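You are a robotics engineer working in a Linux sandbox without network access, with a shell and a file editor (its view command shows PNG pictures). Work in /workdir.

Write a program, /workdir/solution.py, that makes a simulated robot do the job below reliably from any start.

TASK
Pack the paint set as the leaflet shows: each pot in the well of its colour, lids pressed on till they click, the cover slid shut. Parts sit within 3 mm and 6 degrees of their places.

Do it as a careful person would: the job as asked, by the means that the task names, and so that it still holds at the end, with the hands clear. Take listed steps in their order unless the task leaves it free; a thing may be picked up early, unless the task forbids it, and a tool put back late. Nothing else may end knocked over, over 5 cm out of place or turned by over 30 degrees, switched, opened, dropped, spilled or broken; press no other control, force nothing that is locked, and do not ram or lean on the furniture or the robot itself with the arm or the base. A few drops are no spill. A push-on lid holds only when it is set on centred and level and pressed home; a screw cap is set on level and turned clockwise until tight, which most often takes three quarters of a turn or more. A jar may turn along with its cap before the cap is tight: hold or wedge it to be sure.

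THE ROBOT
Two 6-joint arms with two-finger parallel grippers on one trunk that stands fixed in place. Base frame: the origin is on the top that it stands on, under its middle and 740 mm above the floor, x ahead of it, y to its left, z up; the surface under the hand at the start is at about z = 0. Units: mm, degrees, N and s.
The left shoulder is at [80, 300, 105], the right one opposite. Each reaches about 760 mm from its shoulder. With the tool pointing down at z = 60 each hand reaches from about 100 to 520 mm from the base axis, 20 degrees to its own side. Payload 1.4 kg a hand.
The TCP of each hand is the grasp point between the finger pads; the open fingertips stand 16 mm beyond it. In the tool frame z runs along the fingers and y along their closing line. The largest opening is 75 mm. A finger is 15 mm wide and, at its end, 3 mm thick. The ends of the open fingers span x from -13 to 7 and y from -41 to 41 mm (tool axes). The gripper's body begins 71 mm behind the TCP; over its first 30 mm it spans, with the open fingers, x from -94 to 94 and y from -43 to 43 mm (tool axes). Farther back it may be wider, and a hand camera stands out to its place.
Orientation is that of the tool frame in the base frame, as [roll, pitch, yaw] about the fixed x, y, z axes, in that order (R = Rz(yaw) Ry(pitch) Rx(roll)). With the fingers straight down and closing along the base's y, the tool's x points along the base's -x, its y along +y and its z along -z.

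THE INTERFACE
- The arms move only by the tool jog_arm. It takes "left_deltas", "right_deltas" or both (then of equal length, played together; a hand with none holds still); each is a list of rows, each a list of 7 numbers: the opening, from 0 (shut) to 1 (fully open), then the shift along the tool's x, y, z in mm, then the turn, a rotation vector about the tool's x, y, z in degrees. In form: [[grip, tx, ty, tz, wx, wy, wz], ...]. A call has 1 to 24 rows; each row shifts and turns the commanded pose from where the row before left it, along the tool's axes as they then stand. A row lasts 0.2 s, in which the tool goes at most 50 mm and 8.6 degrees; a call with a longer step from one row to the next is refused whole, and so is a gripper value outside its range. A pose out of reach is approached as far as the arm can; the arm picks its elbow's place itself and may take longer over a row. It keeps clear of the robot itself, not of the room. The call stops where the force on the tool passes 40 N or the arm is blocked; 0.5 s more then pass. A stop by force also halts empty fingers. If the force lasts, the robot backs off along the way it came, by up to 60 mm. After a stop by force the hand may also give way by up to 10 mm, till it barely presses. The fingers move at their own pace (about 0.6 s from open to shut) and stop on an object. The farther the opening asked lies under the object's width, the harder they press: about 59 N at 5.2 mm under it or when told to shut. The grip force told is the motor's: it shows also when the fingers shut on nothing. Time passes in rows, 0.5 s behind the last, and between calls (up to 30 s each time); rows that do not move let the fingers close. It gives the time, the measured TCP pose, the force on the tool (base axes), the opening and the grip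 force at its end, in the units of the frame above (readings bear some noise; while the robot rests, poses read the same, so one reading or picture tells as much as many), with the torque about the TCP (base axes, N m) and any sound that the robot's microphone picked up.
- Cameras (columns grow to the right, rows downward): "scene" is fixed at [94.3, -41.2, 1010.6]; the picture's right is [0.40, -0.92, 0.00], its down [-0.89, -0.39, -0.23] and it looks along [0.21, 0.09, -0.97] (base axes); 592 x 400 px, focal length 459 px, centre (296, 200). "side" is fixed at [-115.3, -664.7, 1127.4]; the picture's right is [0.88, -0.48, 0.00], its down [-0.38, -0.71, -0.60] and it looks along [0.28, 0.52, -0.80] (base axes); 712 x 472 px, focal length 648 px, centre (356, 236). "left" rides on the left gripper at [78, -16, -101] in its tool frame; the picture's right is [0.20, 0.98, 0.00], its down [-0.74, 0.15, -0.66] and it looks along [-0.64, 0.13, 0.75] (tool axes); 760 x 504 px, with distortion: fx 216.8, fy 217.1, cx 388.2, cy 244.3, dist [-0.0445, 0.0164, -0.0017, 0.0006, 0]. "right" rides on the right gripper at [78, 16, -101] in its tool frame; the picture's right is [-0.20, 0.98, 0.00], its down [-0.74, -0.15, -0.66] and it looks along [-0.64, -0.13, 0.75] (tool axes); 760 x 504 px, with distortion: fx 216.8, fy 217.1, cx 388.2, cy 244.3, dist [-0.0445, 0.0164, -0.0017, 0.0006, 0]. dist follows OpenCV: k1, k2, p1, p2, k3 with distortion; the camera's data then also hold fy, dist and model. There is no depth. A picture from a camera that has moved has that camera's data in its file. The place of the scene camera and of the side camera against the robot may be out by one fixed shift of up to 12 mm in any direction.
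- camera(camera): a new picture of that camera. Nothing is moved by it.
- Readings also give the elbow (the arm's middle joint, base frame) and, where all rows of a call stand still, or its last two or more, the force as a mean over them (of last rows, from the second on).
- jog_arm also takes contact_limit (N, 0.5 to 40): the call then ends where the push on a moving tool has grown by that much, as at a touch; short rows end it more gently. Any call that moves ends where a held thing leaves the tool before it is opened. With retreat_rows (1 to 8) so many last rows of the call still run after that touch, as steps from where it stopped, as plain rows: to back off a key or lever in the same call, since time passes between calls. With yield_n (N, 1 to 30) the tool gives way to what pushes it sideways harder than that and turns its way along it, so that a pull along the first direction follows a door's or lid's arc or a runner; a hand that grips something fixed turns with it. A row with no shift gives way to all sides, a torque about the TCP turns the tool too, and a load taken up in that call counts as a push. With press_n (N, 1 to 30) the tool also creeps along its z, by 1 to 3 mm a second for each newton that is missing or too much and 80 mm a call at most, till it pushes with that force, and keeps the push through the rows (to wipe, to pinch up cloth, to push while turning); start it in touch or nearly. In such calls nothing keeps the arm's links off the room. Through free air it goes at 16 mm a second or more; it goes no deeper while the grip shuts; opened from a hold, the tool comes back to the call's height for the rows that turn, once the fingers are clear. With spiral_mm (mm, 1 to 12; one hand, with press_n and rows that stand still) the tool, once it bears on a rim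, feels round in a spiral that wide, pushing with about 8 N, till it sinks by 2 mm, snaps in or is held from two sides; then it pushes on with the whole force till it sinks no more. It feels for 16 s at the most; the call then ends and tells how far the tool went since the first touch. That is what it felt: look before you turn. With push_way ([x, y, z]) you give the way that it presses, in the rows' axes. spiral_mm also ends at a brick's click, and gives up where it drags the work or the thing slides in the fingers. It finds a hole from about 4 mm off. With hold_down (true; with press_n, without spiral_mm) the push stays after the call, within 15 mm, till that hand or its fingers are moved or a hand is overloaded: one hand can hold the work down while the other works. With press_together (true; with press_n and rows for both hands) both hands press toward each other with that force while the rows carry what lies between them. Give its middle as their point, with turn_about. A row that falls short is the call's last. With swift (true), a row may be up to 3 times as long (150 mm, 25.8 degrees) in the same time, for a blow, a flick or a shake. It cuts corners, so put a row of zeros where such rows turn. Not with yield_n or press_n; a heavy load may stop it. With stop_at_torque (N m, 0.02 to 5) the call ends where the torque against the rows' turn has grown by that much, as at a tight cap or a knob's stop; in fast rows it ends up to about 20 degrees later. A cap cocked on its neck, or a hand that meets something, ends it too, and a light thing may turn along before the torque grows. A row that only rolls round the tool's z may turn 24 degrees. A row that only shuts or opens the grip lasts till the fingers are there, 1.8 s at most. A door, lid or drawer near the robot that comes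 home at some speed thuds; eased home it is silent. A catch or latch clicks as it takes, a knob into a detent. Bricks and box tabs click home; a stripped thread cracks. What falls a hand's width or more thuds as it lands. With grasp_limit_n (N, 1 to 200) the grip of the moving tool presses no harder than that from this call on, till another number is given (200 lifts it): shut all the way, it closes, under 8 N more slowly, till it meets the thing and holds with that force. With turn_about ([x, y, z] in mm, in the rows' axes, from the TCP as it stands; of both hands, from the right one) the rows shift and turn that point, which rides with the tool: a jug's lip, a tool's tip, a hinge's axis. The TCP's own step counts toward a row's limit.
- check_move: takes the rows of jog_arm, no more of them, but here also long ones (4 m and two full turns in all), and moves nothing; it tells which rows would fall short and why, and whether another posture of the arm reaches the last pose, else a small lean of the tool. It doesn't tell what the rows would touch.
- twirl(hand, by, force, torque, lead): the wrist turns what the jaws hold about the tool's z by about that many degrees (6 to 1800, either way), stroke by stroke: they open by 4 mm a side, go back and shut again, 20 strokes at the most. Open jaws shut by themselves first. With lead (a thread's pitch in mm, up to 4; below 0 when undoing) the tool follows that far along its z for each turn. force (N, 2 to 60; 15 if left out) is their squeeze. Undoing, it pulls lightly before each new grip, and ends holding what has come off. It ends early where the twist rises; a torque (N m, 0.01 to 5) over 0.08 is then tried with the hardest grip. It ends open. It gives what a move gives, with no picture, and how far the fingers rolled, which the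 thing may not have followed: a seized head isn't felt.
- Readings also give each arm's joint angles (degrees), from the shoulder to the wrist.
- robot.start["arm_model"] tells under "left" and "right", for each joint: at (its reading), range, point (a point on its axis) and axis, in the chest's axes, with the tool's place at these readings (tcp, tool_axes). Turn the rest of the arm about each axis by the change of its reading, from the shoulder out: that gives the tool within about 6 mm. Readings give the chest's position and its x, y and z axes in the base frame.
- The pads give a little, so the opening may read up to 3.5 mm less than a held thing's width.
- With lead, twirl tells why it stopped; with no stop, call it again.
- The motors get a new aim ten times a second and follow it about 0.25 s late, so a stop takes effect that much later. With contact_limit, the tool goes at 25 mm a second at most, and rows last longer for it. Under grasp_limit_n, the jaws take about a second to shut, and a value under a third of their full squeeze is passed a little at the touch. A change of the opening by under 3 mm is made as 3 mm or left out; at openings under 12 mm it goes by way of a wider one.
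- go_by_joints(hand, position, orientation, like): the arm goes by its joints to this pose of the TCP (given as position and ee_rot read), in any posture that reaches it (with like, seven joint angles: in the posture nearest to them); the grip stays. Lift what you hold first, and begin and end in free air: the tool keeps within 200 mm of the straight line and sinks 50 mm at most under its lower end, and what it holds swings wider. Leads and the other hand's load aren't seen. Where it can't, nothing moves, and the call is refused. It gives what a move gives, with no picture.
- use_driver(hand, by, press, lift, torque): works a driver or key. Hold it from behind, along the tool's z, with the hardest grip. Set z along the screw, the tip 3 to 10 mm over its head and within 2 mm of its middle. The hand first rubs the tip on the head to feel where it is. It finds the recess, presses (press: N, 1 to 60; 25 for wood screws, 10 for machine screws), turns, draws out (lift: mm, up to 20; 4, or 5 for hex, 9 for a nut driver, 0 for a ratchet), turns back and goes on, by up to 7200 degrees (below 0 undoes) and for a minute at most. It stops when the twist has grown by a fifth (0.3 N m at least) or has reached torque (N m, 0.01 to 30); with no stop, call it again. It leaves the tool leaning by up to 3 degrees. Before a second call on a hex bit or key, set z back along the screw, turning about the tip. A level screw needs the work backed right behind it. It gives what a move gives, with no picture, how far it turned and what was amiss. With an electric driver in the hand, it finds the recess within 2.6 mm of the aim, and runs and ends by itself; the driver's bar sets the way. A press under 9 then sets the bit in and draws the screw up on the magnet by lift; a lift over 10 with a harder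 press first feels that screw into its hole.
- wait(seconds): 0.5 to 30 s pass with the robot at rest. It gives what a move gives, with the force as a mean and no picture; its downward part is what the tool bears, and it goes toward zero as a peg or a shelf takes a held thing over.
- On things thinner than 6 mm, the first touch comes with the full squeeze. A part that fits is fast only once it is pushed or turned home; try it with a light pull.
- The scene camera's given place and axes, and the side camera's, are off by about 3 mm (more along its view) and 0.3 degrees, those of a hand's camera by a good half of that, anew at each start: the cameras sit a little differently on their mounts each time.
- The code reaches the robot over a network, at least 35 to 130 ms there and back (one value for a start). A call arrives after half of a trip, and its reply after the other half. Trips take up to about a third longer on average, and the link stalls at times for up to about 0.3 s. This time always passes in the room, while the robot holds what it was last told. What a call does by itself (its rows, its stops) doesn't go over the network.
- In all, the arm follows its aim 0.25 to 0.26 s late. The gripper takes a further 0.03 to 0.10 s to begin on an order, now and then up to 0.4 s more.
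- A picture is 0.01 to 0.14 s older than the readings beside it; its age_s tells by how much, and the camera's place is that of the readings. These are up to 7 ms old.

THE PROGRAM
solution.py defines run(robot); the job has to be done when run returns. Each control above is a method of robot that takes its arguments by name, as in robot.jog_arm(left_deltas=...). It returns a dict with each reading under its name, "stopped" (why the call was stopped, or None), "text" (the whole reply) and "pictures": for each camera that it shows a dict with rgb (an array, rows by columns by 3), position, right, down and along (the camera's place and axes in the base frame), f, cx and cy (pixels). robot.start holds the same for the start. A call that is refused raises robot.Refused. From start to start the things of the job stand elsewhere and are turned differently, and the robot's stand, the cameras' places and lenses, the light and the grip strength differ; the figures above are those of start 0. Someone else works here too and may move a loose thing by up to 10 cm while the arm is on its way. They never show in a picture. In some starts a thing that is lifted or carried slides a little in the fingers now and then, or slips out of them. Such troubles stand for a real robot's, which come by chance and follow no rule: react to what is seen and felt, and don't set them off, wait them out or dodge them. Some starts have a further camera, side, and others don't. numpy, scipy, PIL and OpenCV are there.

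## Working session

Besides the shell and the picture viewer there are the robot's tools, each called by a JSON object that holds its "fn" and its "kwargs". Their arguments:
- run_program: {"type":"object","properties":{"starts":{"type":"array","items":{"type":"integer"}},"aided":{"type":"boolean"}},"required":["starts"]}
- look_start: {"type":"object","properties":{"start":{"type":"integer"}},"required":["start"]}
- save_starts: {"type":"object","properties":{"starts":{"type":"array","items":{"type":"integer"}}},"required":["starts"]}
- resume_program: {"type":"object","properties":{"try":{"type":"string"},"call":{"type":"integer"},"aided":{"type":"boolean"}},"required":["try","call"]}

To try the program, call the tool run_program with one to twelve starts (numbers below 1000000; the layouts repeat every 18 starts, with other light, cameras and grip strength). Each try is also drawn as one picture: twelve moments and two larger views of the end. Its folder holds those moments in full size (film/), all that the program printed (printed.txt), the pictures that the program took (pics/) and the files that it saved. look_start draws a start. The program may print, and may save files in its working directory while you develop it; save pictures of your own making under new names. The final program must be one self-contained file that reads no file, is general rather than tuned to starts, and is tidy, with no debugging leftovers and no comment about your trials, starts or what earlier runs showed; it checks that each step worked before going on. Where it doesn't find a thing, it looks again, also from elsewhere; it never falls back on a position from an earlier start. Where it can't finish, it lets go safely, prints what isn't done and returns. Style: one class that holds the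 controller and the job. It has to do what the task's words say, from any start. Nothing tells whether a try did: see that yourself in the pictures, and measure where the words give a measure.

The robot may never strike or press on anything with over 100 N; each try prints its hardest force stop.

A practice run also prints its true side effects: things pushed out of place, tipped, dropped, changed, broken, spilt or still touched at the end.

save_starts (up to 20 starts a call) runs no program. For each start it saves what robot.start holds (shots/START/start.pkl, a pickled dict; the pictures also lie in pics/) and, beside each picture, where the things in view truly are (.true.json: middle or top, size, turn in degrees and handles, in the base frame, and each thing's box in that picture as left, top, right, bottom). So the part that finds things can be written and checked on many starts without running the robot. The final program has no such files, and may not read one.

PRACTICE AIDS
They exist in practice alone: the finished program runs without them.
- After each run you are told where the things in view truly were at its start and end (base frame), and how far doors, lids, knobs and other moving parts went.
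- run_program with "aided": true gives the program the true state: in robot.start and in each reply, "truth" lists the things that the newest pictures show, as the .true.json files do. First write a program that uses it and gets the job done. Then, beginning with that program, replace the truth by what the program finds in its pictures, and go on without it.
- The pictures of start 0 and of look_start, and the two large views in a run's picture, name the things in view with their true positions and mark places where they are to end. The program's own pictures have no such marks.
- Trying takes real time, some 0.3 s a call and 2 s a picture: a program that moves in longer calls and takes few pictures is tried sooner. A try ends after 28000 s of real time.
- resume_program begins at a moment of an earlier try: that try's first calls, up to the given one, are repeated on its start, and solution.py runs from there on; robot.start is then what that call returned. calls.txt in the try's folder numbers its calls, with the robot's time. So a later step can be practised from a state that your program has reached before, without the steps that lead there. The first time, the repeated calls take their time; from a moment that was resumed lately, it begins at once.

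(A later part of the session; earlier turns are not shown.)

```bash
cd /workdir; for s in 45 43 36; do echo "--- $s"; sed -n '/mark cover/,$p' runs/023_start$s/dev.txt | grep -v locate | cut -c1-150 | sed 's/ trim.*//' | head -48; done
```

```text
--- 45
385 # mark cover
385 == cover right lean 6 hold 0 val 0.93 from [ 234 -455    0 -177] goal None case [274 -78   0 -90]
387   spot cover OK 227 0.92 [ 8.6 -3.9  1.2  0.4 -0.9 -1.1] z 1.2
389   spot cover OK 198 0.89 [-0.4 -0.8 -0.2  0.5 -0.1  0.2] z 1.0
393   load 187 0.93 [-0.9  0.3  0.9  0.3  0.1  0. ] slid 2 w 38.9
395   spot case FAIL 74 0.76 [ 0.7 -0.7  0.5  0.1 -0.   0.5] z 0.9
395 >> cover: the case is not where it was
406 == cover right lean 18 hold 0 val 0.82 from [ 272 -263    0    1] goal None case [274 -79   0 -89]
408   spot cover OK 250 0.92 [ 4.2 -1.6 -0.5  0.2 -0.4 -1. ] z -0.5
410   spot cover OK 199 0.89 [-0.1  1.1  0.2  0.2 -0.  -0.2] z -0.3
414   load 194 0.91 [ 0.2  0.2 -0.  -0.2  0.1 -0.1] slid 0 w 39.2
416   watch [170.7   4.5  21.6   0.    0.1   1.2] case 309 0.78 4.6 | load 194 0.91 [ 0.2  0.2 -0.1 -0.1  0.3 -0.1] slid 1 w 39.2
418   watch [166.5  -0.7  10.2   0.3  -0.9  -0.4] case 309 0.79 1.9 | load 194 0.92 [ 0.2  0.2 -0.1 -0.2  0.2 -0.1] slid 1 w 39.2
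419   push [167.7  -1.9   1.3  -0.7  -0.6  -0.2] F [0.2, 0.7, 4.1]
420   spot case FAIL 297 0.61 [ 0.6  0.7 -0.  -0.8 -0.4  0.2] z -0.2
420 >> cover: the case is not where it was
431 == cover right lean 6 hold 1 val 0.81 from [ 268 -262    0    2] goal None case [274 -79   0 -89]
434   spot cover OK 283 0.72 [-2.9  2.1  0.4 -0.4  0.3 -0.7] z 0.4
436   spot cover OK 273 0.95 [-0.4  0.4 -0.3  0.  -0.1 -0.2] z 0.2
440   load 249 0.94 [ 0.7 -0.6  0.7  0.1 -0.5 -0.1] slid 1 w 13.2
442   watch [167.2   3.   22.7  -0.4   0.    1.2] case 780 0.83 3.2 | load 249 0.82 [ 0.5 -0.7  0.8  0.  -0.5 -0.1] slid 1 w 13.2
444   watch [168.8   0.4  10.9  -0.1  -1.1  -0.4] case 715 0.81 2.1 | load 249 0.83 [ 0.5 -0.6  0.8  0.  -0.5 -0.1] slid 2 w 13.2
445   push [167.8  -0.6   0.8  -0.3  -0.8   0.1] F [-0.4, -0.7, 5.7]
446   watch [167.1  -0.7   1.1  -0.   -0.5   0.2] case 718 0.81 0.6 | load 242 0.79 [ 0.3 -0.5  0.8  0.2 -0.2 -0. ] slid 2 w 13.2
447   push [144.6   0.1   1.1  -0.   -0.5  -0.1] F [-4.3, -2.8, -2.3]
448   watch [145.    0.    0.9  -0.1  -0.4  -0.2] case 702 0.84 0.6 | load 234 0.82 [ 0.1 -0.6  0.8  0.2 -0.1 -0. ] slid 2 w 13.2
449   push [111.5   0.7   1.   -0.4  -0.1  -0.2] F [-6.0, -2.5, -1.1]
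450   watch [112.1  -0.3   0.9  -0.5  -0.2  -0.5] case 665 0.86 1.3 | load 201 0.83 [ 0.1 -0.6  0.7  0.2 -0.1 -0. ] slid 1 w 13.2
451   push [60.4  1.1  0.8  0.1 -0.3  0.3] F [-3.0, -3.8, -0.2]
452   watch [60.9  0.1  1.   0.  -0.1  0.2] case 451 0.88 1.3 | load 162 0.85 [ 0.1 -0.5  0.8  0.3  0.1  0. ] slid 2 w 13.2
453   push [20.2 -0.   1.7 -0.4 -0.1 -0.1] F [1.5, -0.2, 1.6]
454   watch [19.9  0.1  1.1 -0.3 -0.3 -0.2] case 272 0.93 0.5 | load 130 0.9 [ 0.2 -0.5  0.8  0.3  0.2  0.1] slid 2 w 13.2
455   push [ 1.1  0.8  0.9 -0.4 -0.4  0. ] F [-5.5, -6.4, -2.5]
456   watch [ 1.5  0.7  0.4 -0.6 -0.9 -0.4] case 272 0.76 0.6 | load 77 0.91 [ 0.5 -0.  -0.2 -0.  -0.2 -0.3] slid 0 w 13.2
457   push [-3.5  0.9  0.6 -0.5 -0.7 -0.3] F [2.0, -1.2, -0.5]
458   spot case OK 240 0.95 [-3.5  0.3  0.2  0.   0.2  0. ] z -0.6
458   watch [-0.1  0.7  0.4 -0.6 -0.9 -0.4] case 270 0.78 3.5 | load 76 0.92 [ 0.5 -0.  -0.2 -0.1 -0.2 -0.3] slid -0 w 13.2
459   watch [-0.1  0.7  0.4 -0.6 -0.9 -0.4] case 240 0.95 0.0 | load 76 0.92 [ 0.5 -0.  -0.2 -0.1 -0.3 -0.3] slid 0 w 13.2
465 >> The paint set is packed.
465 >> real 1091
--- 43
292 # mark cover
292 == cover right lean 12 hold 1 val 0.95 from [ 216 -733    0    9] goal None case [ 277 -382   -1  -87]
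294   spot cover OK 287 0.95 [-3.3  2.8 -1.  -0.3 -0.3  1.5] z -1.0
296   spot cover OK 276 0.94 [-0.7  0.1 -0.8  0.2 -0.8 -0.2] z -1.9
300   load 245 0.96 [-0.2 -1.2  0.1 -0.   0.3  0.4] slid 2 w 13.1
302   watch [167.7  -3.9  18.9  -0.2   0.7  -0.5] case 757 0.81 1.7 | load 245 0.96 [-0.2 -1.3  0.  -0.1  0.4  0.4] slid 2 w 13.1
304   watch [166.7  -0.7   9.2  -0.2  -0.3  -0.1] case 724 0.82 0.3 | load 245 0.98 [-0.3 -1.3  0.  -0.1  0.4  0.4] slid 2 w 13.1
305   push [167.5  -0.3   0.5  -0.4  -0.5   0.1] F [1.7, -2.7, 1.7]
306   watch [167.4   0.2   1.3  -0.4  -0.5   0.1] case 709 0.79 0.6 | load 242 0.94 [-0.3 -1.3 -0.  -0.1  0.4  0.4] slid 2 w 13.1
307   push [145.1   0.5   1.3  -0.3  -0.2   0. ] F [3.5, -5.2, 1.6]
308   watch [145.    0.3   0.4  -0.3  -0.1   0.1] case 710 0.77 0.5 | load 223 0.94 [-0.4 -1.3 -0.  -0.1  0.3  0.3] slid 2 w 13.1
309   push [111.6   0.7   0.8  -0.2  -0.   -0. ] F [3.1, -3.6, 0.9]
310   watch [112.    0.2   0.6  -0.4  -0.2  -0. ] case 675 0.79 0.9 | load 199 0.91 [-0.5 -1.3 -0.  -0.1  0.3  0.3] slid 2 w 13.1
311   push [61.6  0.1  0.9 -0.5 -0.2 -0. ] F [2.3, -2.9, 1.4]
312   watch [61.9  0.1  0.9 -0.4 -0.2 -0. ] case 477 0.87 0.5 | load 158 0.89 [-0.3 -1.2 -0.  -0.1  0.4  0.3] slid 2 w 13.1
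313   push [22.7 -0.   1.1 -0.3 -0.2 -0.2] F [5.1, -3.8, 0.7]
314   watch [23.3 -0.5  1.  -0.4 -0.   0.1] case 280 0.93 1.2 | load 118 0.95 [-0.3 -1.2  0.1 -0.   0.5  0.3] slid 2 w 13.1
315   push [ 0.8  1.2  1.  -0.  -0.  -0.1] F [4.6, -2.2, -0.1]
316   spot case OK 198 0.93 [-2.2  2.5 -4.6 -0.6  0.1 -0.3] z -4.5
316   watch [ 3.  -1.8  5.6  0.5 -0.   0.3] case 249 0.74 3.9 | load 120 0.91 [-0.2 -1.2  0.1 -0.   0.6  0.3] slid -31 w 13.1
317   push [-1.2 -0.8  4.6 -0.1 -0.5 -0.5] F [-1.5, -4.7, 5.8]
318   spot case OK 239 0.97 [-5.5 -0.1  3.8  0.5 -0.  -0.2] z -0.7
318   watch [ 4.1 -0.1  0.6 -0.3 -0.  -0.3] case 239 0.97 5.7 | load 105 0.96 [-0.5 -1.1 -0.   0.3  1.1  0.4] slid 2 w 13.2
319   watch [ 4.1 -0.1  0.6 -0.3 -0.  -0.3] case 239 0.96 0.1 | load 105 0.95 [-0.5 -1.1 -0.1  0.3  1.1  0.4] slid 3 w 13.2
319 >> cover: the cover does not go into its place
327 == cover right lean 0 hold 1 val 0.47 from [ 368 -530    0 -149] goal None case [ 281 -373   -1  -88]
329   spot cover OK 283 0.57 [ 4.4  1.   5.5  1.2 -0.4 -0.3] z 5.5
330 >> cover: something holds the right arm back
332 == cover right lean 24 hold 0 val 0.71 from [ 365 -533    5 -150] goal [ 375 -540    0 -150] case [ 281 -373   -1  -88]
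334   spot cover FAIL 257 0.34 [ -7.6 -13.6   4.2   0.6   0.4   1.3] z 4.2
334   spot cover FAIL 285 0.37 [  2.3  -3.3 -11.7   0.1   0.4   3. ] z -11.7
334   spot cover FAIL 197 0.32 [-5.1 -1.6 -4.   0.6  0.1  6.3] z -4.0
334   spot cover FAIL 209 0.38 [ 1.5  9.9 -0.5  0.1 -0.5 -2.2] z -0.5
334 >> cover: the cover is not where it was
365 >> cover: the cover or the case is nowhere to be seen
365 >> Not done: cover
365 >> real 888
--- 36
435 # mark cover
435 == cover right lean 12 hold 0 val 0.79 from [ 265 -299    0   97] goal None case [315  84  -1 -85]
440   spot cover OK 247 0.84 [-0.7  9.  -1.9  0.8  0.9  0.6] z -1.9
442   spot cover OK 192 0.9 [-0.2  0.7  0.2 -0.   0.2 -0.1] z -1.7
446   load 183 0.92 [ 1.  -0.2  0.1 -0.2 -0.   0.3] slid 1 w 39.2
449   spot case OK 170 0.85 [-1.6 -8.7 -1.1  0.2  0.1  0.3] z -1.8
449   watch [170.3   7.9  22.2  -0.7  -0.4  -0.2] case 170 0.85 9.3 | load 183 0.92 [ 1.  -0.2 -0.  -0.2 -0.1  0.4] slid 2 w 39.2
451   spot case OK 152 0.93 [ 4.3  0.8  1.8 -0.1 -0.6  0.5] z -0.1
451   watch [164.7  -3.4   4.   -0.6  -0.4  -0.4] case 152 0.93 4.9 | load 183 0.91 [ 1.  -0.2  0.1 -0.3  0.   0.4] slid 2 w 39.2
452   push [167.7  -1.7   1.8  -0.6  -0.7  -0.1] F [-3.4, -1.9, 1.7]
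453   watch [165.7  -4.4   1.9  -0.3  -0.1  -0.7] case 154 0.92 3.0 | load 183 0.93 [ 1.  -0.2  0.  -0.3  0.2  0.4] slid 2 w 39.2
454   push [150.4  -2.6   2.5  -0.9  -1.4  -0.3] F [-1.9, -4.7, -0.2]
455   spot case FAIL 132 0.88 [-3.6 -1.4  0.6  0.3  0.8 -0. ] z -0.8
455 >> cover: the case is not where it was
493 == cover right lean 18 hold 2 val 0.15 from [ 306 -141    0   -2] goal [ 305 -190    0  165] case [363 -14   0 -98]
496   spot cover FAIL 248 0.54 [ 0.9 -8.3 -1.2 -0.   1.1 -3.1] z -1.2
496   spot cover FAIL 215 0.21 [  4.9 -14.7  -6.    0.1  -0.1   4. ] z -6.0
496   spot cover FAIL 254 0.22 [ 0.4  2.5  4.  -0.7 -0.5 -0.6] z 4.0
496 >> cover: the cover is not where it was
527 == cover left lean -32 hold 0 val 0.00 from [ 305 -138    0  179] goal None case [363 -14   0 -98]
527 >> cover: no arm can bring the cover to its place
554 == cover left lean -32 hold 0 val 0.00 from [ 305 -137    0  180] goal None case [363 -15   0 -98]
554 >> cover: no arm can bring the cover to its place
554 >> Not done: cover
554 >> real 1481
```

```bash
cd /workdir; ls; ls src w runs; wc src/*; cat src/p4_robot.py
```

```text
pics
runs
shots
solution.py
src
start0
w
runs:
002_start7
003_start0
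004_start11
004_start16
004_start7
004_start8
005_start12
006_start15
006_start3
006_start5
006_start9
007_start0
008_start0
009_start0
010_start0
011_start0
012_start0
013_start0
014_start18
014_start19
014_start22
015_start0
016_start0
017_start0
018_start0
019_start9
020_start9
021_start9
022_start0
023_start36
023_start39
023_start43
023_start45

src:
p0_head.py
p1_geom.py
p2_shapes.py
p3_vision.py
p4_robot.py

w:
D7.pkl
a5.py
a6.py
a7.py
a8.py
b1.py
b2.py
b3.py
b4.py
b5.py
c1.py
common.py
cov.py
d1.txt
d2.txt
dbg.py
dbg2.py
dev.py
dev2.py
dev3.py
dry.py
dryall.sh
e1.py
e2.py
ed.py
exp10.py
exp11.py
exp12.py
exp13.py
exp14.py
exp15.py
exp16.py
exp17.py
exp2.py
exp3.py
exp4.py
exp5.py
exp6.py
exp7.py
exp8.py
exp9.py
f1.py
f1.txt
f10.py
f2.py
f3.py
f4.py
f5.py
f6.py
f7.py
f8.py
f9.py
fit.py
g1.py
g2.py
h0.png
h1.png
h10.png
h7.png
k1.py
kin.pkl
kin.py
l1.py
l2.py
l3.py
lay.py
lf.py
lib.py
m1.png
m1.py
m2.py
mk.sh
none.py
p4_old.py
pf.py
pf2.py
r.png
s1.py
sc0.png
sc1.png
sc2.png
show.py
t1.py
t2.py
t3.py
t4.py
t5.py
t6.py
tab.py
v1.py
views.pkl
views2.pkl
views3.pkl
    9    42   328 src/p0_head.py
  193  1076  8311 src/p1_geom.py
  234  1729 11691 src/p2_shapes.py
  219  1683 12664 src/p3_vision.py
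  767  4571 40827 src/p4_robot.py
 1422  9101 73821 total


# ---------------------------------------------------------------- the things of the job

FRICTION = np.array([0.25, 0.8, 0.65, 0.5, 0.45, 0.5])  # degrees by which each joint trails its command
USUAL_OFFSETS, OFFSET_SPREAD = np.array([0, -0.9, 0.7, 0, 0, 0]), np.array([1.0, 0.4, 0.5, 3.0, 1.0, 3.0])
FULL_WIDTH = 75.0
CRUISE = 66.0  # height of a load's underside on its way
SLIDE = 168.0  # how far out of its home the cover is laid on the case
PALM = box((-62, 12), (-62, 62), (-95, -55), DARK)
TIGHT = 0.25  # merit of a plan below which a better one is sought
LEANS = (-32, -24, -16, -8, 0, 6, 12, 18, 24, 30, 38)
SURE = {"rack": 0.8, "case": 0.8, "cover": 0.85, "brush": 0.86, "pot": 0.72, "lid": 0.89, "divider": 0.8}


def thing_of(name, kind, shape, grips, squeeze, ways=(), asides=(0,)):
    """A grip is a point, a heading and a width. A way is a row of poses in the case that ends at the thing's home.

    A thing in a tight spot may be taken with the hand aside, so that one closing finger draws it over.
    """
    x, y, z, heading, width, aside, lean = np.reshape([(*g, a, n) for g in grips for a in asides for n in LEANS], (-1, 7)).T
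    return Record(name=name, kind=kind, shape=shape, holds=hold_at(x, y, z, heading, lean), widths=width,
                  asides=at(0, aside), openings=width + np.maximum(22, 2 * np.abs(aside) + 7), squeeze=squeeze,
                  liking=(1 - np.abs(lean - 8) / 120) * (1 - np.abs(aside) / 36), ways=np.array(ways),
                  pose=None, holder=None, seat=None)


def divider_of(name, shape, x, y, yaws, grips, twist):
    """A divider passes the lips of the case askew and is turned straight below them."""
    ways = [at(x, y, [CRUISE, 37, 37, FLOOR], yaw + side * twist * np.array([1, 1, 0, 0]))
            for yaw in yaws for side in (1, -1)]
    return thing_of(name, "divider", shape, grips, 200, ways)


def paint_set():
    """The parts in the leaflet's order."""
    long = divider_shape(87.6, [(x, 3.6) for x in SLOT_X], WOOD)
    short = divider_shape(57.55, [(BRUSH_Y, 7.5)], ORANGE)
    yaws = (0, 180, 15, -15, 165, 195)
    parts = [divider_of("long divider", long, 0, SLOT_Y, (0, 180), [(-12, 0, 17, 0, 4), (12, 0, 17, 180, 4)], 14)]
    parts += [divider_of(f"short divider {k + 1}", short, x, 0, (90,), [(4, 0, 17, 0, 4), (8, 0, 17, 180, 4)], 20)
              for k, x in enumerate(SLOT_X)]
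    parts += [thing_of(f"{name} pot", "pot", pot_shape(colour), [(0, 0, 23, 0, 30)], 30,
                       [at(x, WELL_Y, [CRUISE, 16, WELL_FLOOR], yaw) for yaw in yaws])
              for x, (name, colour) in zip(WELL_X, PAINTS.items())]
    parts += [thing_of("brush", "brush", brush_shape(), [(-20, 0, 8, 0, 12), (-21.5, 0, 8, 180, 12)], 30,
                       [at(0, BRUSH_Y, [CRUISE, 36, 23])])]
    parts += [thing_of(f"lid of the {name} pot", "lid", lid_shape(), [(0, 0, 8.5, 0, 32)], 40,
                       [at(x, WELL_Y, [CRUISE, 38, WELL_FLOOR + 25], yaw) @ turn(1, [0, tilt, 0])
                        for yaw in yaws for tilt in (15, -15)], (0, 18, -18))
              for x, name in zip(WELL_X, PAINTS)]
    parts += [thing_of("cover", "cover", cover_shape(), [(0, 0, 13, 180, 40), (0, 0, 13, 90, 12), (0, 0, 13, -90, 12)], 200,
                       [at([2 + SLIDE, 2 + SLIDE, 2], 0, [CRUISE, SHELF, SHELF])])]
    return parts


def stances(thing, pose):
    """The poses of a thing that look the same as the given one."""
    return pose @ turn(2, np.arange(0, 360, thing.shape.period or 15))


def hover(tool, height):
    """Tool poses drawn back from a grip: a little straight up, and then along the fingers."""
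    return raised(tool, 12) @ at(z=(height - 12) / tool[..., 2, 2])


# ---------------------------------------------------------------- the job

class Packer:
    """Controller of the two arms and the packing job."""

    def __init__(self, robot):
        self.robot, self.reply, self.clicked = robot, robot.start, False
        self.arms = [Record(name=name, side=side, links=arm_links(robot.start, name), command=read_pose(robot.start, name),
                            lens=inv(read_pose(robot.start, name)) @ camera_pose(robot.start["pictures"][name]),
                            offsets=USUAL_OFFSETS, trim=np.zeros(3), width=FULL_WIDTH, load=None, calibrated=False)
                     for side, name in enumerate(("left", "right"))]
        self.working, self.lost = None, True
        self.parts = paint_set()
        walls = [(0, side * 61.5, 41, heading, 7) for side in (-1, 1) for heading in (0, 180)]
        self.case = thing_of("case", "case", case_shape(), walls + [(-91.5, 0, 41, h, 7) for h in (-90, 90)], 200)
        self.rack = thing_of("rack", "rack", rack_shape(), [], 0)
        for k, divider in enumerate(self.parts[:4]):
            divider.holder, divider.seat = self.rack, at(0, -35 * k, 3)
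        self.stand, self.bench = stand_solids([arm.links.base for arm in self.arms]), []
        self.scene_shift, self.sightings, self.failures = np.eye(4), [], []

    # ------------------------------------------------------------ moving

    def read_angles(self, arm):
        return joint_angles(arm.links, read_pose(self.reply, arm.name))

    def angles(self, arm):
        read = self.read_angles(arm)
        return read + arm.offsets + sag(read)

    def tool(self, arm):
        return tool_pose(arm.links, self.angles(arm))

    def opening(self, arm):
        return self.reply[arm.name + "_grip_width"]

    def jog(self, arm, steps, **options):
        rows = [[arm.width / FULL_WIDTH, *map(float, step)] for step in steps]
        self.reply = self.robot.jog_arm(**{arm.name + "_deltas": rows}, **options)
        self.clicked |= any(word in str(self.reply.get("heard")) for word in ("snap", "click"))

    def set_fingers(self, arm, width, **options):
        arm.width = width
        self.jog(arm, [np.zeros(6)], **options)

    def settle(self, arm):
        """Gives an arm in free air its own place as an absolute command, from which later steps count."""
        arm.command, arm.trim = read_pose(self.reply, arm.name), np.zeros(3)
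        self.reply = self.robot.go_by_joints(
            hand=arm.name, position=arm.command[:3, 3].tolist(), like=self.reply[arm.name + "_joint angles"],
            orientation=Rotation.from_matrix(arm.command[:3, :3]).as_euler("xyz", degrees=True).tolist())

    def drive(self, arm, path):
        """Commands a row of joint angles."""
        path, steps = np.asarray(path) - arm.offsets, []
        for pose in tool_pose(arm.links, path - sag(path)):
            step = six_of(inv(arm.command) @ pose)
            count = int(max(np.linalg.norm(step[:3]) / 48, np.linalg.norm(step[3:]) / 8.3)) + 1
            marks = motion(np.outer(np.arange(count + 1) / count, step))
            steps += list(six_of(inv(marks[:-1]) @ marks[1:]))
            arm.command = pose
        for first in range(0, len(steps), 24):
            self.jog(arm, steps[first:first + 24])
            if self.reply["stopped"] or "out of reach" in self.reply["text"]:
                arm.command = read_pose(self.reply, arm.name)
                raise RuntimeError(f"the {arm.name} arm stopped short ({self.reply['stopped'] or 'out of reach'})")

    def follow(self, arm, poses, touching=False):
        """Takes the tool through poses, leading each joint by its friction; misses in free air trim later moves."""
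        path = joint_angles(arm.links, at(*arm.trim) @ np.asarray(poses))
        if not (room(arm.links, path - arm.offsets) > -2).all():
            raise RuntimeError(f"a place is out of the {arm.name} arm's reach")
        steps = np.diff(np.vstack([self.angles(arm), path]), axis=0)
        self.drive(arm, path + FRICTION * np.clip(steps / 0.02, -1, 1))
        miss = (poses[-1] - self.tool(arm))[:3, 3]
        if not touching:
            if np.linalg.norm(miss) > 18:
                raise RuntimeError(f"something holds the {arm.name} arm back")
            arm.trim = np.clip(arm.trim + 0.4 * np.clip(miss, -4, 4), -5, 5)

    def glide(self, arm, *goals, pace=15.0, touching=False):
        """Goes straight from one tool pose to the next, about pace mm a row."""
        start, poses = self.tool(arm), []
        for goal in goals:
            step = six_of(inv(start) @ goal)
            count = int(max(np.linalg.norm(step[:3]) / pace, np.linalg.norm(step[3:]) / (0.35 * pace))) + 2
            poses += list(start @ motion(np.outer(np.sin(np.arange(1, count + 1) / count * np.pi / 2), step)))
            start = goal
        self.follow(arm, poses, touching)

    def route(self, arm, goal):
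        """Tool poses on a way to a goal that clears everything on the table."""
        start, solids = self.tool(arm), self.obstacles()
        centres, radii = hand_balls(self.opening(arm) if arm.load else arm.width)
        if arm.load:
            points = apply(arm.in_hand, arm.load.shape.edges[::6, :3])
            centres, radii = np.vstack([centres, points]), np.append(radii, np.full(len(points), 2.0))
        best = (-6, None)
        for height, dip in ((0, 0), (15, 0), (0, 50), (25, 50), (0, 120), (25, 120), (50, 0), (50, 200), (0, 300), (90, 300)):
            poses = arc(arm.links, start, goal, np.linspace(0, 1, 41), height, dip)
            angles = joint_angles(arm.links, poses) - arm.offsets
            margins = [(clearance(apply(poses, centres), solids, 60) - radii).min(1),
                       np.nan_to_num(body_gap(arm.links, angles)), 3 * room(arm.links, angles)]
            value = min(margin.min() - min(12, margin[0] - 1, margin[-1] - 1) for margin in margins)
            best = max(best, (value, poses), key=lambda entry: entry[0])
            if value >= 0:
                break
        if best[1] is None:
            raise RuntimeError(f"the {arm.name} arm finds no free way")
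        return best[1]

    def travel(self, arm, goal):
        poses = self.route(arm, goal)
        steps = six_of(inv(poses[:-1]) @ poses[1:])
        length, angle = np.linalg.norm(steps.reshape(-1, 2, 3), axis=2).sum(0)
        count = int(max(length / 26, angle / 5.2)) + 2
        marks = (1 - np.cos(np.arange(1, count + 1) / count * np.pi)) / 2 * len(steps)
        whole = np.minimum(marks.astype(int), len(steps) - 1)
        self.follow(arm, poses[whole] @ motion(steps[whole] * (marks - whole)[:, None]))

    def park(self, arm, outward=90):
        """Draws an arm in and up, and then swings it to its own side."""
        for swivel in (bearing(arm.links, self.tool(arm)), outward * np.sign(arm.links.base[1])):
            goal = at(*arm.links.base, 0, swivel) @ hold_at(200, 0, 195, 0, 24)
            if np.linalg.norm((goal - self.tool(arm))[:3, 3]) > 25:
                self.travel(arm, goal)

    def engage(self, arm):
        """Makes an arm the one that works."""
        if self.working and self.working is not arm:
            self.park(self.working)
        self.working = arm
        if not arm.calibrated:
            self.calibrate(arm)

    # ------------------------------------------------------------ what stands where

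    def place_of(self, thing):
        if thing.holder:
            return None if thing.holder.pose is None else thing.holder.pose @ thing.seat
        return thing.pose

    def shape(self, thing):
        """A thing's shape with all that it holds."""
        return joined(thing.shape, [(part.shape, part.seat) for part in self.parts if part.holder is thing])

    def standing(self, *ignored):
        """The things that are known to stand on the table or in one another."""
        ignored = [thing for thing in [*ignored, *(arm.load for arm in self.arms)] if thing]
        return [t for t in [self.case, self.rack] + self.parts if self.place_of(t) is not None
                and not any(other is t or other is t.holder for other in ignored)]

    def obstacles(self, *ignored):
        things = [solid for t in self.standing(*ignored) for solid in moved(self.place_of(t), t.shape.solids)]
        return self.stand + self.bench + things

    def taken_room(self, *ignored):
        """Blocks within which no further thing can stand."""
        return self.stand + self.bench + [block_of(t.shape, t.pose) for t in self.standing(*ignored) if not t.holder]

    # ------------------------------------------------------------ looking

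    def look(self, arm):
        picture = self.robot.camera(camera=arm.name)["pictures"][arm.name]
        tool = self.tool(arm)
        view = view_of(picture, tool @ arm.lens, moved(tool, finger_shape(self.opening(arm)).solids + [PALM]))
        view.tool, view.arm, view.angles, view.range = tool, arm, self.read_angles(arm), 420
        view.hiding = moved(tool @ arm.in_hand, arm.load.shape.solids) if arm.load else []
        return view

    def look_from_above(self):
        picture = self.robot.camera(camera="scene")["pictures"]["scene"]
        view = view_of(picture, self.scene_shift @ camera_pose(picture))
        view.range = np.inf
        view.hiding = [solid for arm in self.arms for solid in arm_solids(joint_frames(arm.links, self.angles(arm)))]
        return view

    def locate(self, views, thing, least):
        """Takes a thing's place from the first picture that shows it surely, or else from the best one."""
        shape, blockers, best = self.shape(thing), self.taken_room(thing), (least, None)
        for view in views:
            near = lambda points: np.linalg.norm(points - view.eye, axis=1) < view.range
            best = max([best] + find(view, shape, blockers + view.hiding, near), key=lambda entry: entry[0])
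            if best[0] > SURE[thing.kind]:
< truncated lines 402-602 >
...ing, takes, self.table_merits(thing, pose))
            if plan.value > best.value:
                plan.value, plan.goal = min(plan.value, use(pose, best.value)), stances(thing, pose)[plan.way]
                best = max(best, plan, key=lambda entry: entry.value)
        return best

    def plan_part(self, part):
        """A plan to bring a part home, or else to a place from where that can be done."""
        puts = self.case_merits(part, self.case.pose, self.obstacles(part))
        direct = lambda pose: self.best_plan(part, self.table_merits(part, pose), puts)
        plan = direct(levelled(self.place_of(part), part.seat[2, 3] if part.holder else 0))
        if plan.value < TIGHT and part.kind != "divider" and puts.max() > 1.5 * plan.value:
            relay = self.plan_shift(part, self.free_places(part, (part.pose + self.case.pose) / 2)[:1000], lambda pose, _: direct(pose).value)
            return relay if relay.value > 1.5 * plan.value else plan
        return plan

    def plan_case(self, parts):
        """If some of the parts cannot be brought home: a plan to move the case, or a thing that is in its way."""
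        loose = [part for part in self.standing() if not part.holder and part.kind not in ("case", "rack")]
        fixed, order = self.obstacles(self.case, *loose), list(parts)
        takes = {part.name: self.table_merits(part, self.place_of(part)) for part in parts if part.holder}

        def use(pose, bound):
            least, solids = 1.0, fixed + moved(pose, self.case.shape.solids)
            for part in order:
                puts = self.case_merits(part, pose, solids)
                least = min(least, self.best_plan(part, takes.get(part.name, puts), puts).value)
                if least <= bound:
                    order.sort(key=lambda other: other is not part)
                    break
            return least

        now = use(levelled(self.case.pose), 0.0)
        if now >= TIGHT:
            return None
        movable = [part for part in loose if part.kind in ("pot", "lid", "brush")]
        plan = self.plan_shift(self.case, self.free_places(self.case, self.case.pose, movable)[:1000], use)
        if plan.value <= 1.5 * now:
            return None
        apart = lambda t, pose: clearance(apply(plan.goal, footprint(self.case.shape)), [block_of(t.shape, pose)]).min()
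        for thing in movable:
            if apart(thing, thing.pose) < 17:
                return self.plan_shift(thing, self.free_places(thing, thing.pose), lambda pose, _: apart(thing, pose) > 35)
        return plan

    # ------------------------------------------------------------ handling

    def pick(self, plan):
        """Takes a thing up; gives False if it turns out to stand elsewhere than the plan supposed."""
        arm, thing = plan.arm, plan.thing
        hold, measured = thing.holds[plan.hold] @ thing.asides[plan.hold], thing.holder or thing
        if thing.holder:
            thing.seat = stances(thing, thing.seat)[plan.stance]
        else:
            thing.pose = stances(thing, levelled(thing.pose))[plan.stance]
        arm.width, heading = thing.openings[plan.hold], yaw_of(self.place_of(thing))
        self.travel(arm, hover(self.place_of(thing) @ hold, CRUISE))
        if self.measure(self.look(arm), measured, 10) > 16:
            return False
        if not thing.holder:
            thing.pose = min(stances(thing, thing.pose), key=lambda pose: abs(wrap(yaw_of(pose) - heading)))
        self.glide(arm, hover(self.place_of(thing) @ hold, 12))
        if self.measure(self.look(arm), measured, 2.5) > 7:
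            self.glide(arm, hover(self.tool(arm), CRUISE - 12))
            return False
        self.glide(arm, self.place_of(thing) @ hold, pace=6, touching=True)
        offset = inv(self.tool(arm)) @ self.place_of(thing) @ hold
        self.set_fingers(arm, 0, grasp_limit_n=thing.squeeze)
        arm.load, arm.hold, thing.holder, thing.pose = thing, plan.hold, None, self.place_of(thing)
        arm.in_hand = arm.taken = motion(six_of(offset) * (1, 0, 1, 0, 1, 0)) @ inv(thing.holds[plan.hold])
        self.check_hold(arm)
        self.glide(arm, hover(self.tool(arm), 12), hover(self.tool(arm), CRUISE), pace=18)
        self.check_hold(arm)
        self.watch_load(self.look(arm))
        return True

    def holds(self, arm):
        return bool(arm.load) and -4 < self.opening(arm) - arm.load.widths[arm.hold] < 3 and self.opening(arm) > 1.5

    def check_hold(self, arm):
        if not self.holds(arm):
            raise RuntimeError(f"the {arm.load.name} is not in the fingers")

    def watch_load(self, view, blockers=()):
        """Measures how the load sits in the fingers."""
        arm = view.arm
        firm, slid = [fit_edges(view, self.shape(arm.load), view.tool @ arm.taken,
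                                spread_at(arm.taken, spread_of(shift, 0.4, shift, 0.3, swing, 0.25)), blockers)
                      for shift, swing in ((0.6, 0.25), (3.0, 4.0))]
        fit = slid if slid.score > firm.score + 12 else firm
        arm.in_hand = inv(view.tool) @ fit.pose
        if fit is slid:
            arm.taken = arm.in_hand

    def watch(self, arm, error=3):
        """Measures the case and the load in one picture, and tells how far the case lay from where it was believed."""
        self.check_hold(arm)
        view = self.look(arm)
        shift = self.measure(view, self.case, error)
        self.watch_load(view, moved(self.case.pose, self.shape(self.case).solids))
        return shift

    def aim(self, arm, place):
        """The tool pose that has the load at a pose in the case."""
        return self.case.pose @ place @ inv(arm.in_hand)

    def miss(self, arm, place):
        """How the load stands against a pose in the case, in mm and degrees."""
        return six_of(inv(self.aim(arm, place) @ arm.in_hand) @ self.tool(arm) @ arm.in_hand)

    def bring(self, arm, *places, pace=15.0):
        """Moves the load through poses in the case, in free air, and looks."""
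        self.glide(arm, *self.aim(arm, np.array(places)), pace=pace)
        return self.watch(arm)

    def push(self, arm, *places, pace=4.0):
        """Aims the load at poses in the case; the soft arm turns what it cannot go into a light push."""
        self.glide(arm, *self.aim(arm, np.array(places)), pace=pace, touching=True)

    def wiggle(self, arm, place, along, across, twist):
        phase, size = np.arange(1, 25) * np.pi / 3, np.interp(np.arange(24), (0, 3, 20, 23), (0.5, 1, 1, 0))
        ways = at(along * size * np.cos(phase), across * size * np.sin(phase), 0, twist * size * np.sin(1.25 * phase + 1))
        self.follow(arm, self.aim(arm, place @ ways), touching=True)

    def is_home(self, arm, home):
        self.watch(arm)
        miss = np.abs(self.miss(arm, home))
        return miss[:3].max() < 2.5 and miss[3:5].max() < 4

    def release(self, arm):
        """Takes the push off the arm, lets go and draws back."""
        self.drive(arm, [self.angles(arm)])
        self.set_fingers(arm, max(12, self.opening(arm) + 8))
        thing, arm.load = arm.load, None
        thing.pose = self.tool(arm) @ arm.in_hand
        rise = max(CRUISE - thing.pose[2, 3], 35)
        self.glide(arm, raised(self.tool(arm), rise) if gap(thing.pose, self.case.pose) < 90 and thing is not self.case
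                   else hover(self.tool(arm), rise))

    def set_down(self, arm, goal):
        """Stands the load on the table."""
        thing, tool = arm.load, goal @ inv(arm.in_hand)
        self.travel(arm, hover(tool, CRUISE))
        self.check_hold(arm)
        self.glide(arm, hover(tool, 12), touching=True)
        self.glide(arm, raised(tool, -7), pace=4, touching=True)
        self.release(arm)
        thing.pose = levelled(thing.pose)

    # ------------------------------------------------------------ the steps

    def approach(self, arm):
        """Carries the load over its home, and gives the way in."""
        for _ in range(4):
            merits = self.case_merits(arm.load, self.case.pose, self.obstacles())[arm.side, :, arm.hold]
            if merits.max() <= 0:
                break
            way = arm.load.ways[merits.argmax()]
            self.travel(arm, self.aim(arm, way[0]))
            if self.watch(arm, 8) < 20:
                return way
        raise RuntimeError(f"the {arm.load.name} cannot be brought over its place")

    def fit_divider(self, arm, way):
        _, askew, straight, home = way
        self.bring(arm, raised(askew, 20), askew, straight, pace=10)
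        for _ in range(4):
            self.push(arm, raised(home, 23), raised(home, 13))
            for size in (4, 6, 9):
                if self.miss(arm, home)[2] < 15.5:
                    break
                self.wiggle(arm, raised(home, 12), 0, size, 0.3 * size)
            self.push(arm, raised(home, -4), pace=5)
            if self.miss(arm, home)[2] > 1:
                self.wiggle(arm, raised(home, -4), 3, 3, 0)
            if self.is_home(arm, home):
                return True
            self.bring(arm, straight, pace=8)
        return False

    def lay_in(self, arm, way):
        """Lowers a pot or the brush into its place."""
        _, near, home = way
        for _ in range(4):
            self.bring(arm, near)
            self.push(arm, raised(home, -3))
            if arm.load.kind == "pot" and self.miss(arm, home)[2] > 1.5:
                self.wiggle(arm, raised(home, -3), 4, 4, 0)
            if self.is_home(arm, home):
                return True
        return False

    def press_lid(self, arm, way):
        """Hooks the tilted lid's low edge behind the pot's neck, lays it level and presses till it clicks."""
        _, tilted, home = way
        tilt = six_of(inv(home) @ tilted)[4]
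        hook = [home @ at(x * np.sign(tilt), 0, z) @ turn(1, share * tilt)
                for x, z, share in ((3.5, 19, 1), (3.5, 9.2, 1), (-4, 8.2, 1), (-3, 3, 0.6), (0, -2, 0))]
        self.clicked = False
        for _ in range(7):
            self.bring(arm, hook[0])
            if abs(self.miss(arm, home)[1]) > 1.6:
                self.bring(arm, raised(hook[0], -2))
            self.push(arm, *hook[1:])
            if self.miss(arm, home)[2] < 3.5:
                for depth in (12, 20, 28, 36, 45):
                    if not self.clicked:
                        self.push(arm, raised(home, -depth), pace=10)
            if self.clicked:
                return True
            self.push(arm, raised(home, 22), pace=8)
        return False

    def slide_cover(self, arm, way):
        """Lays the cover's nose on the open end of the case and pushes it along the grooves."""
        home = way[-1]
        out = lambda x, z, dip=0.0: home @ at(x, 0, z) @ turn(1, -dip)
        self.bring(arm, out(SLIDE, 9, 1))
        self.push(arm, out(SLIDE, 0, 1))
        self.watch(arm)
        for x, dip in ((145, 0.5), (110, 0), (60, 0), (20, 0), (0, 0), (-8, 0)):
            self.push(arm, out(x, 0.4, dip), pace=6)
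            self.watch(arm, 8)
        return self.is_home(arm, home)

    def insert(self, arm):
        part, way = arm.load, self.approach(arm)
        step = {"divider": self.fit_divider, "lid": self.press_lid, "cover": self.slide_cover}.get(part.kind, self.lay_in)
        if not step(arm, way):
            raise RuntimeError(f"the {part.name} does not go into its place")
        part.holder, part.seat = self.case, way[-1]
        self.release(arm)

    def carry_out(self, plan):
        """Picks a thing up and brings it to the plan's goal on the table, or else home."""
        if plan.value <= 0:
            self.lost = True
            raise RuntimeError(f"no arm can bring the {plan.thing.name} to its place")
        ready = plan.arm.calibrated
        self.engage(plan.arm)
        self.failures.append(plan)
        if ready and self.pick(plan):
            if plan.goal is None:
                self.insert(plan.arm)
            else:
                self.set_down(plan.arm, plan.goal)
        self.failures.pop()

    def recover(self):
        """Gets the working arm clear after a step has failed, and leaves what it holds on the table."""
        arm = self.working
        if arm is None:
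            return
        if arm.load and not self.holds(arm):
            arm.load, self.lost = None, True
        self.glide(arm, raised(self.tool(arm), np.clip(100 - self.tool(arm)[2, 3], 5, 70)), pace=8, touching=True)
        self.settle(arm)
        if arm.load:
            thing = arm.load
            for pose in self.free_places(thing, self.tool(arm)):
                merits = self.table_merits(thing, pose)[arm.side, :, arm.hold]
                if merits.max() > 0.5:
                    return self.set_down(arm, stances(thing, pose)[merits.argmax()])

    def pack(self, part):
        """Brings one part home, trying again after each mishap."""
        self.failures, mishaps = [], 0
        for _ in range(16):
            try:
                if self.lost:
                    self.survey()
                    self.lost = False
                if self.place_of(part) is None or self.case.pose is None:
                    self.lost = True
                    raise RuntimeError(f"the {part.name} or the case is nowhere to be seen")
                plan = self.plan_part(part)
                rest = [other for other in self.parts if other.holder is not self.case]
                if plan.value < TIGHT:
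                    plan = self.plan_case(rest) or self.plan_case([p for p in rest if p.kind == part.kind]) or plan
                elif part is self.parts[0]:
                    plan = self.plan_case(rest) or plan
                self.carry_out(plan)
            except RuntimeError as error:
                mishaps += 1
                print(f"{part.name}: {error}")
                self.recover()
            if part.holder is self.case or mishaps > 3:
                break
        return part.holder is self.case

    def prepare(self):
        """Finds the things, and learns how the cameras and the arm nearest to the case are off."""
        for arm in self.arms:
            self.settle(arm)
        self.survey()
        self.lost = False
        if self.case.pose is None or self.rack.pose is None:
            raise RuntimeError("the case or the rack is nowhere to be seen")
        self.engage(min(self.arms, key=lambda arm: np.linalg.norm(self.case.pose[:2, 3] - arm.links.base)))
        self.align_overview()

    def work(self):
        try:
            self.prepare()
            for part in self.parts:
                if not self.pack(part):
                    break
            if self.working:
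                self.park(self.working)
        except (RuntimeError, self.robot.Refused) as error:
            print(error)
        left = [part.name for part in self.parts if part.holder is not self.case]
        print("Not done: " + ", ".join(left) if left else "The paint set is packed.")


def run(robot):
    Packer(robot).work()
```

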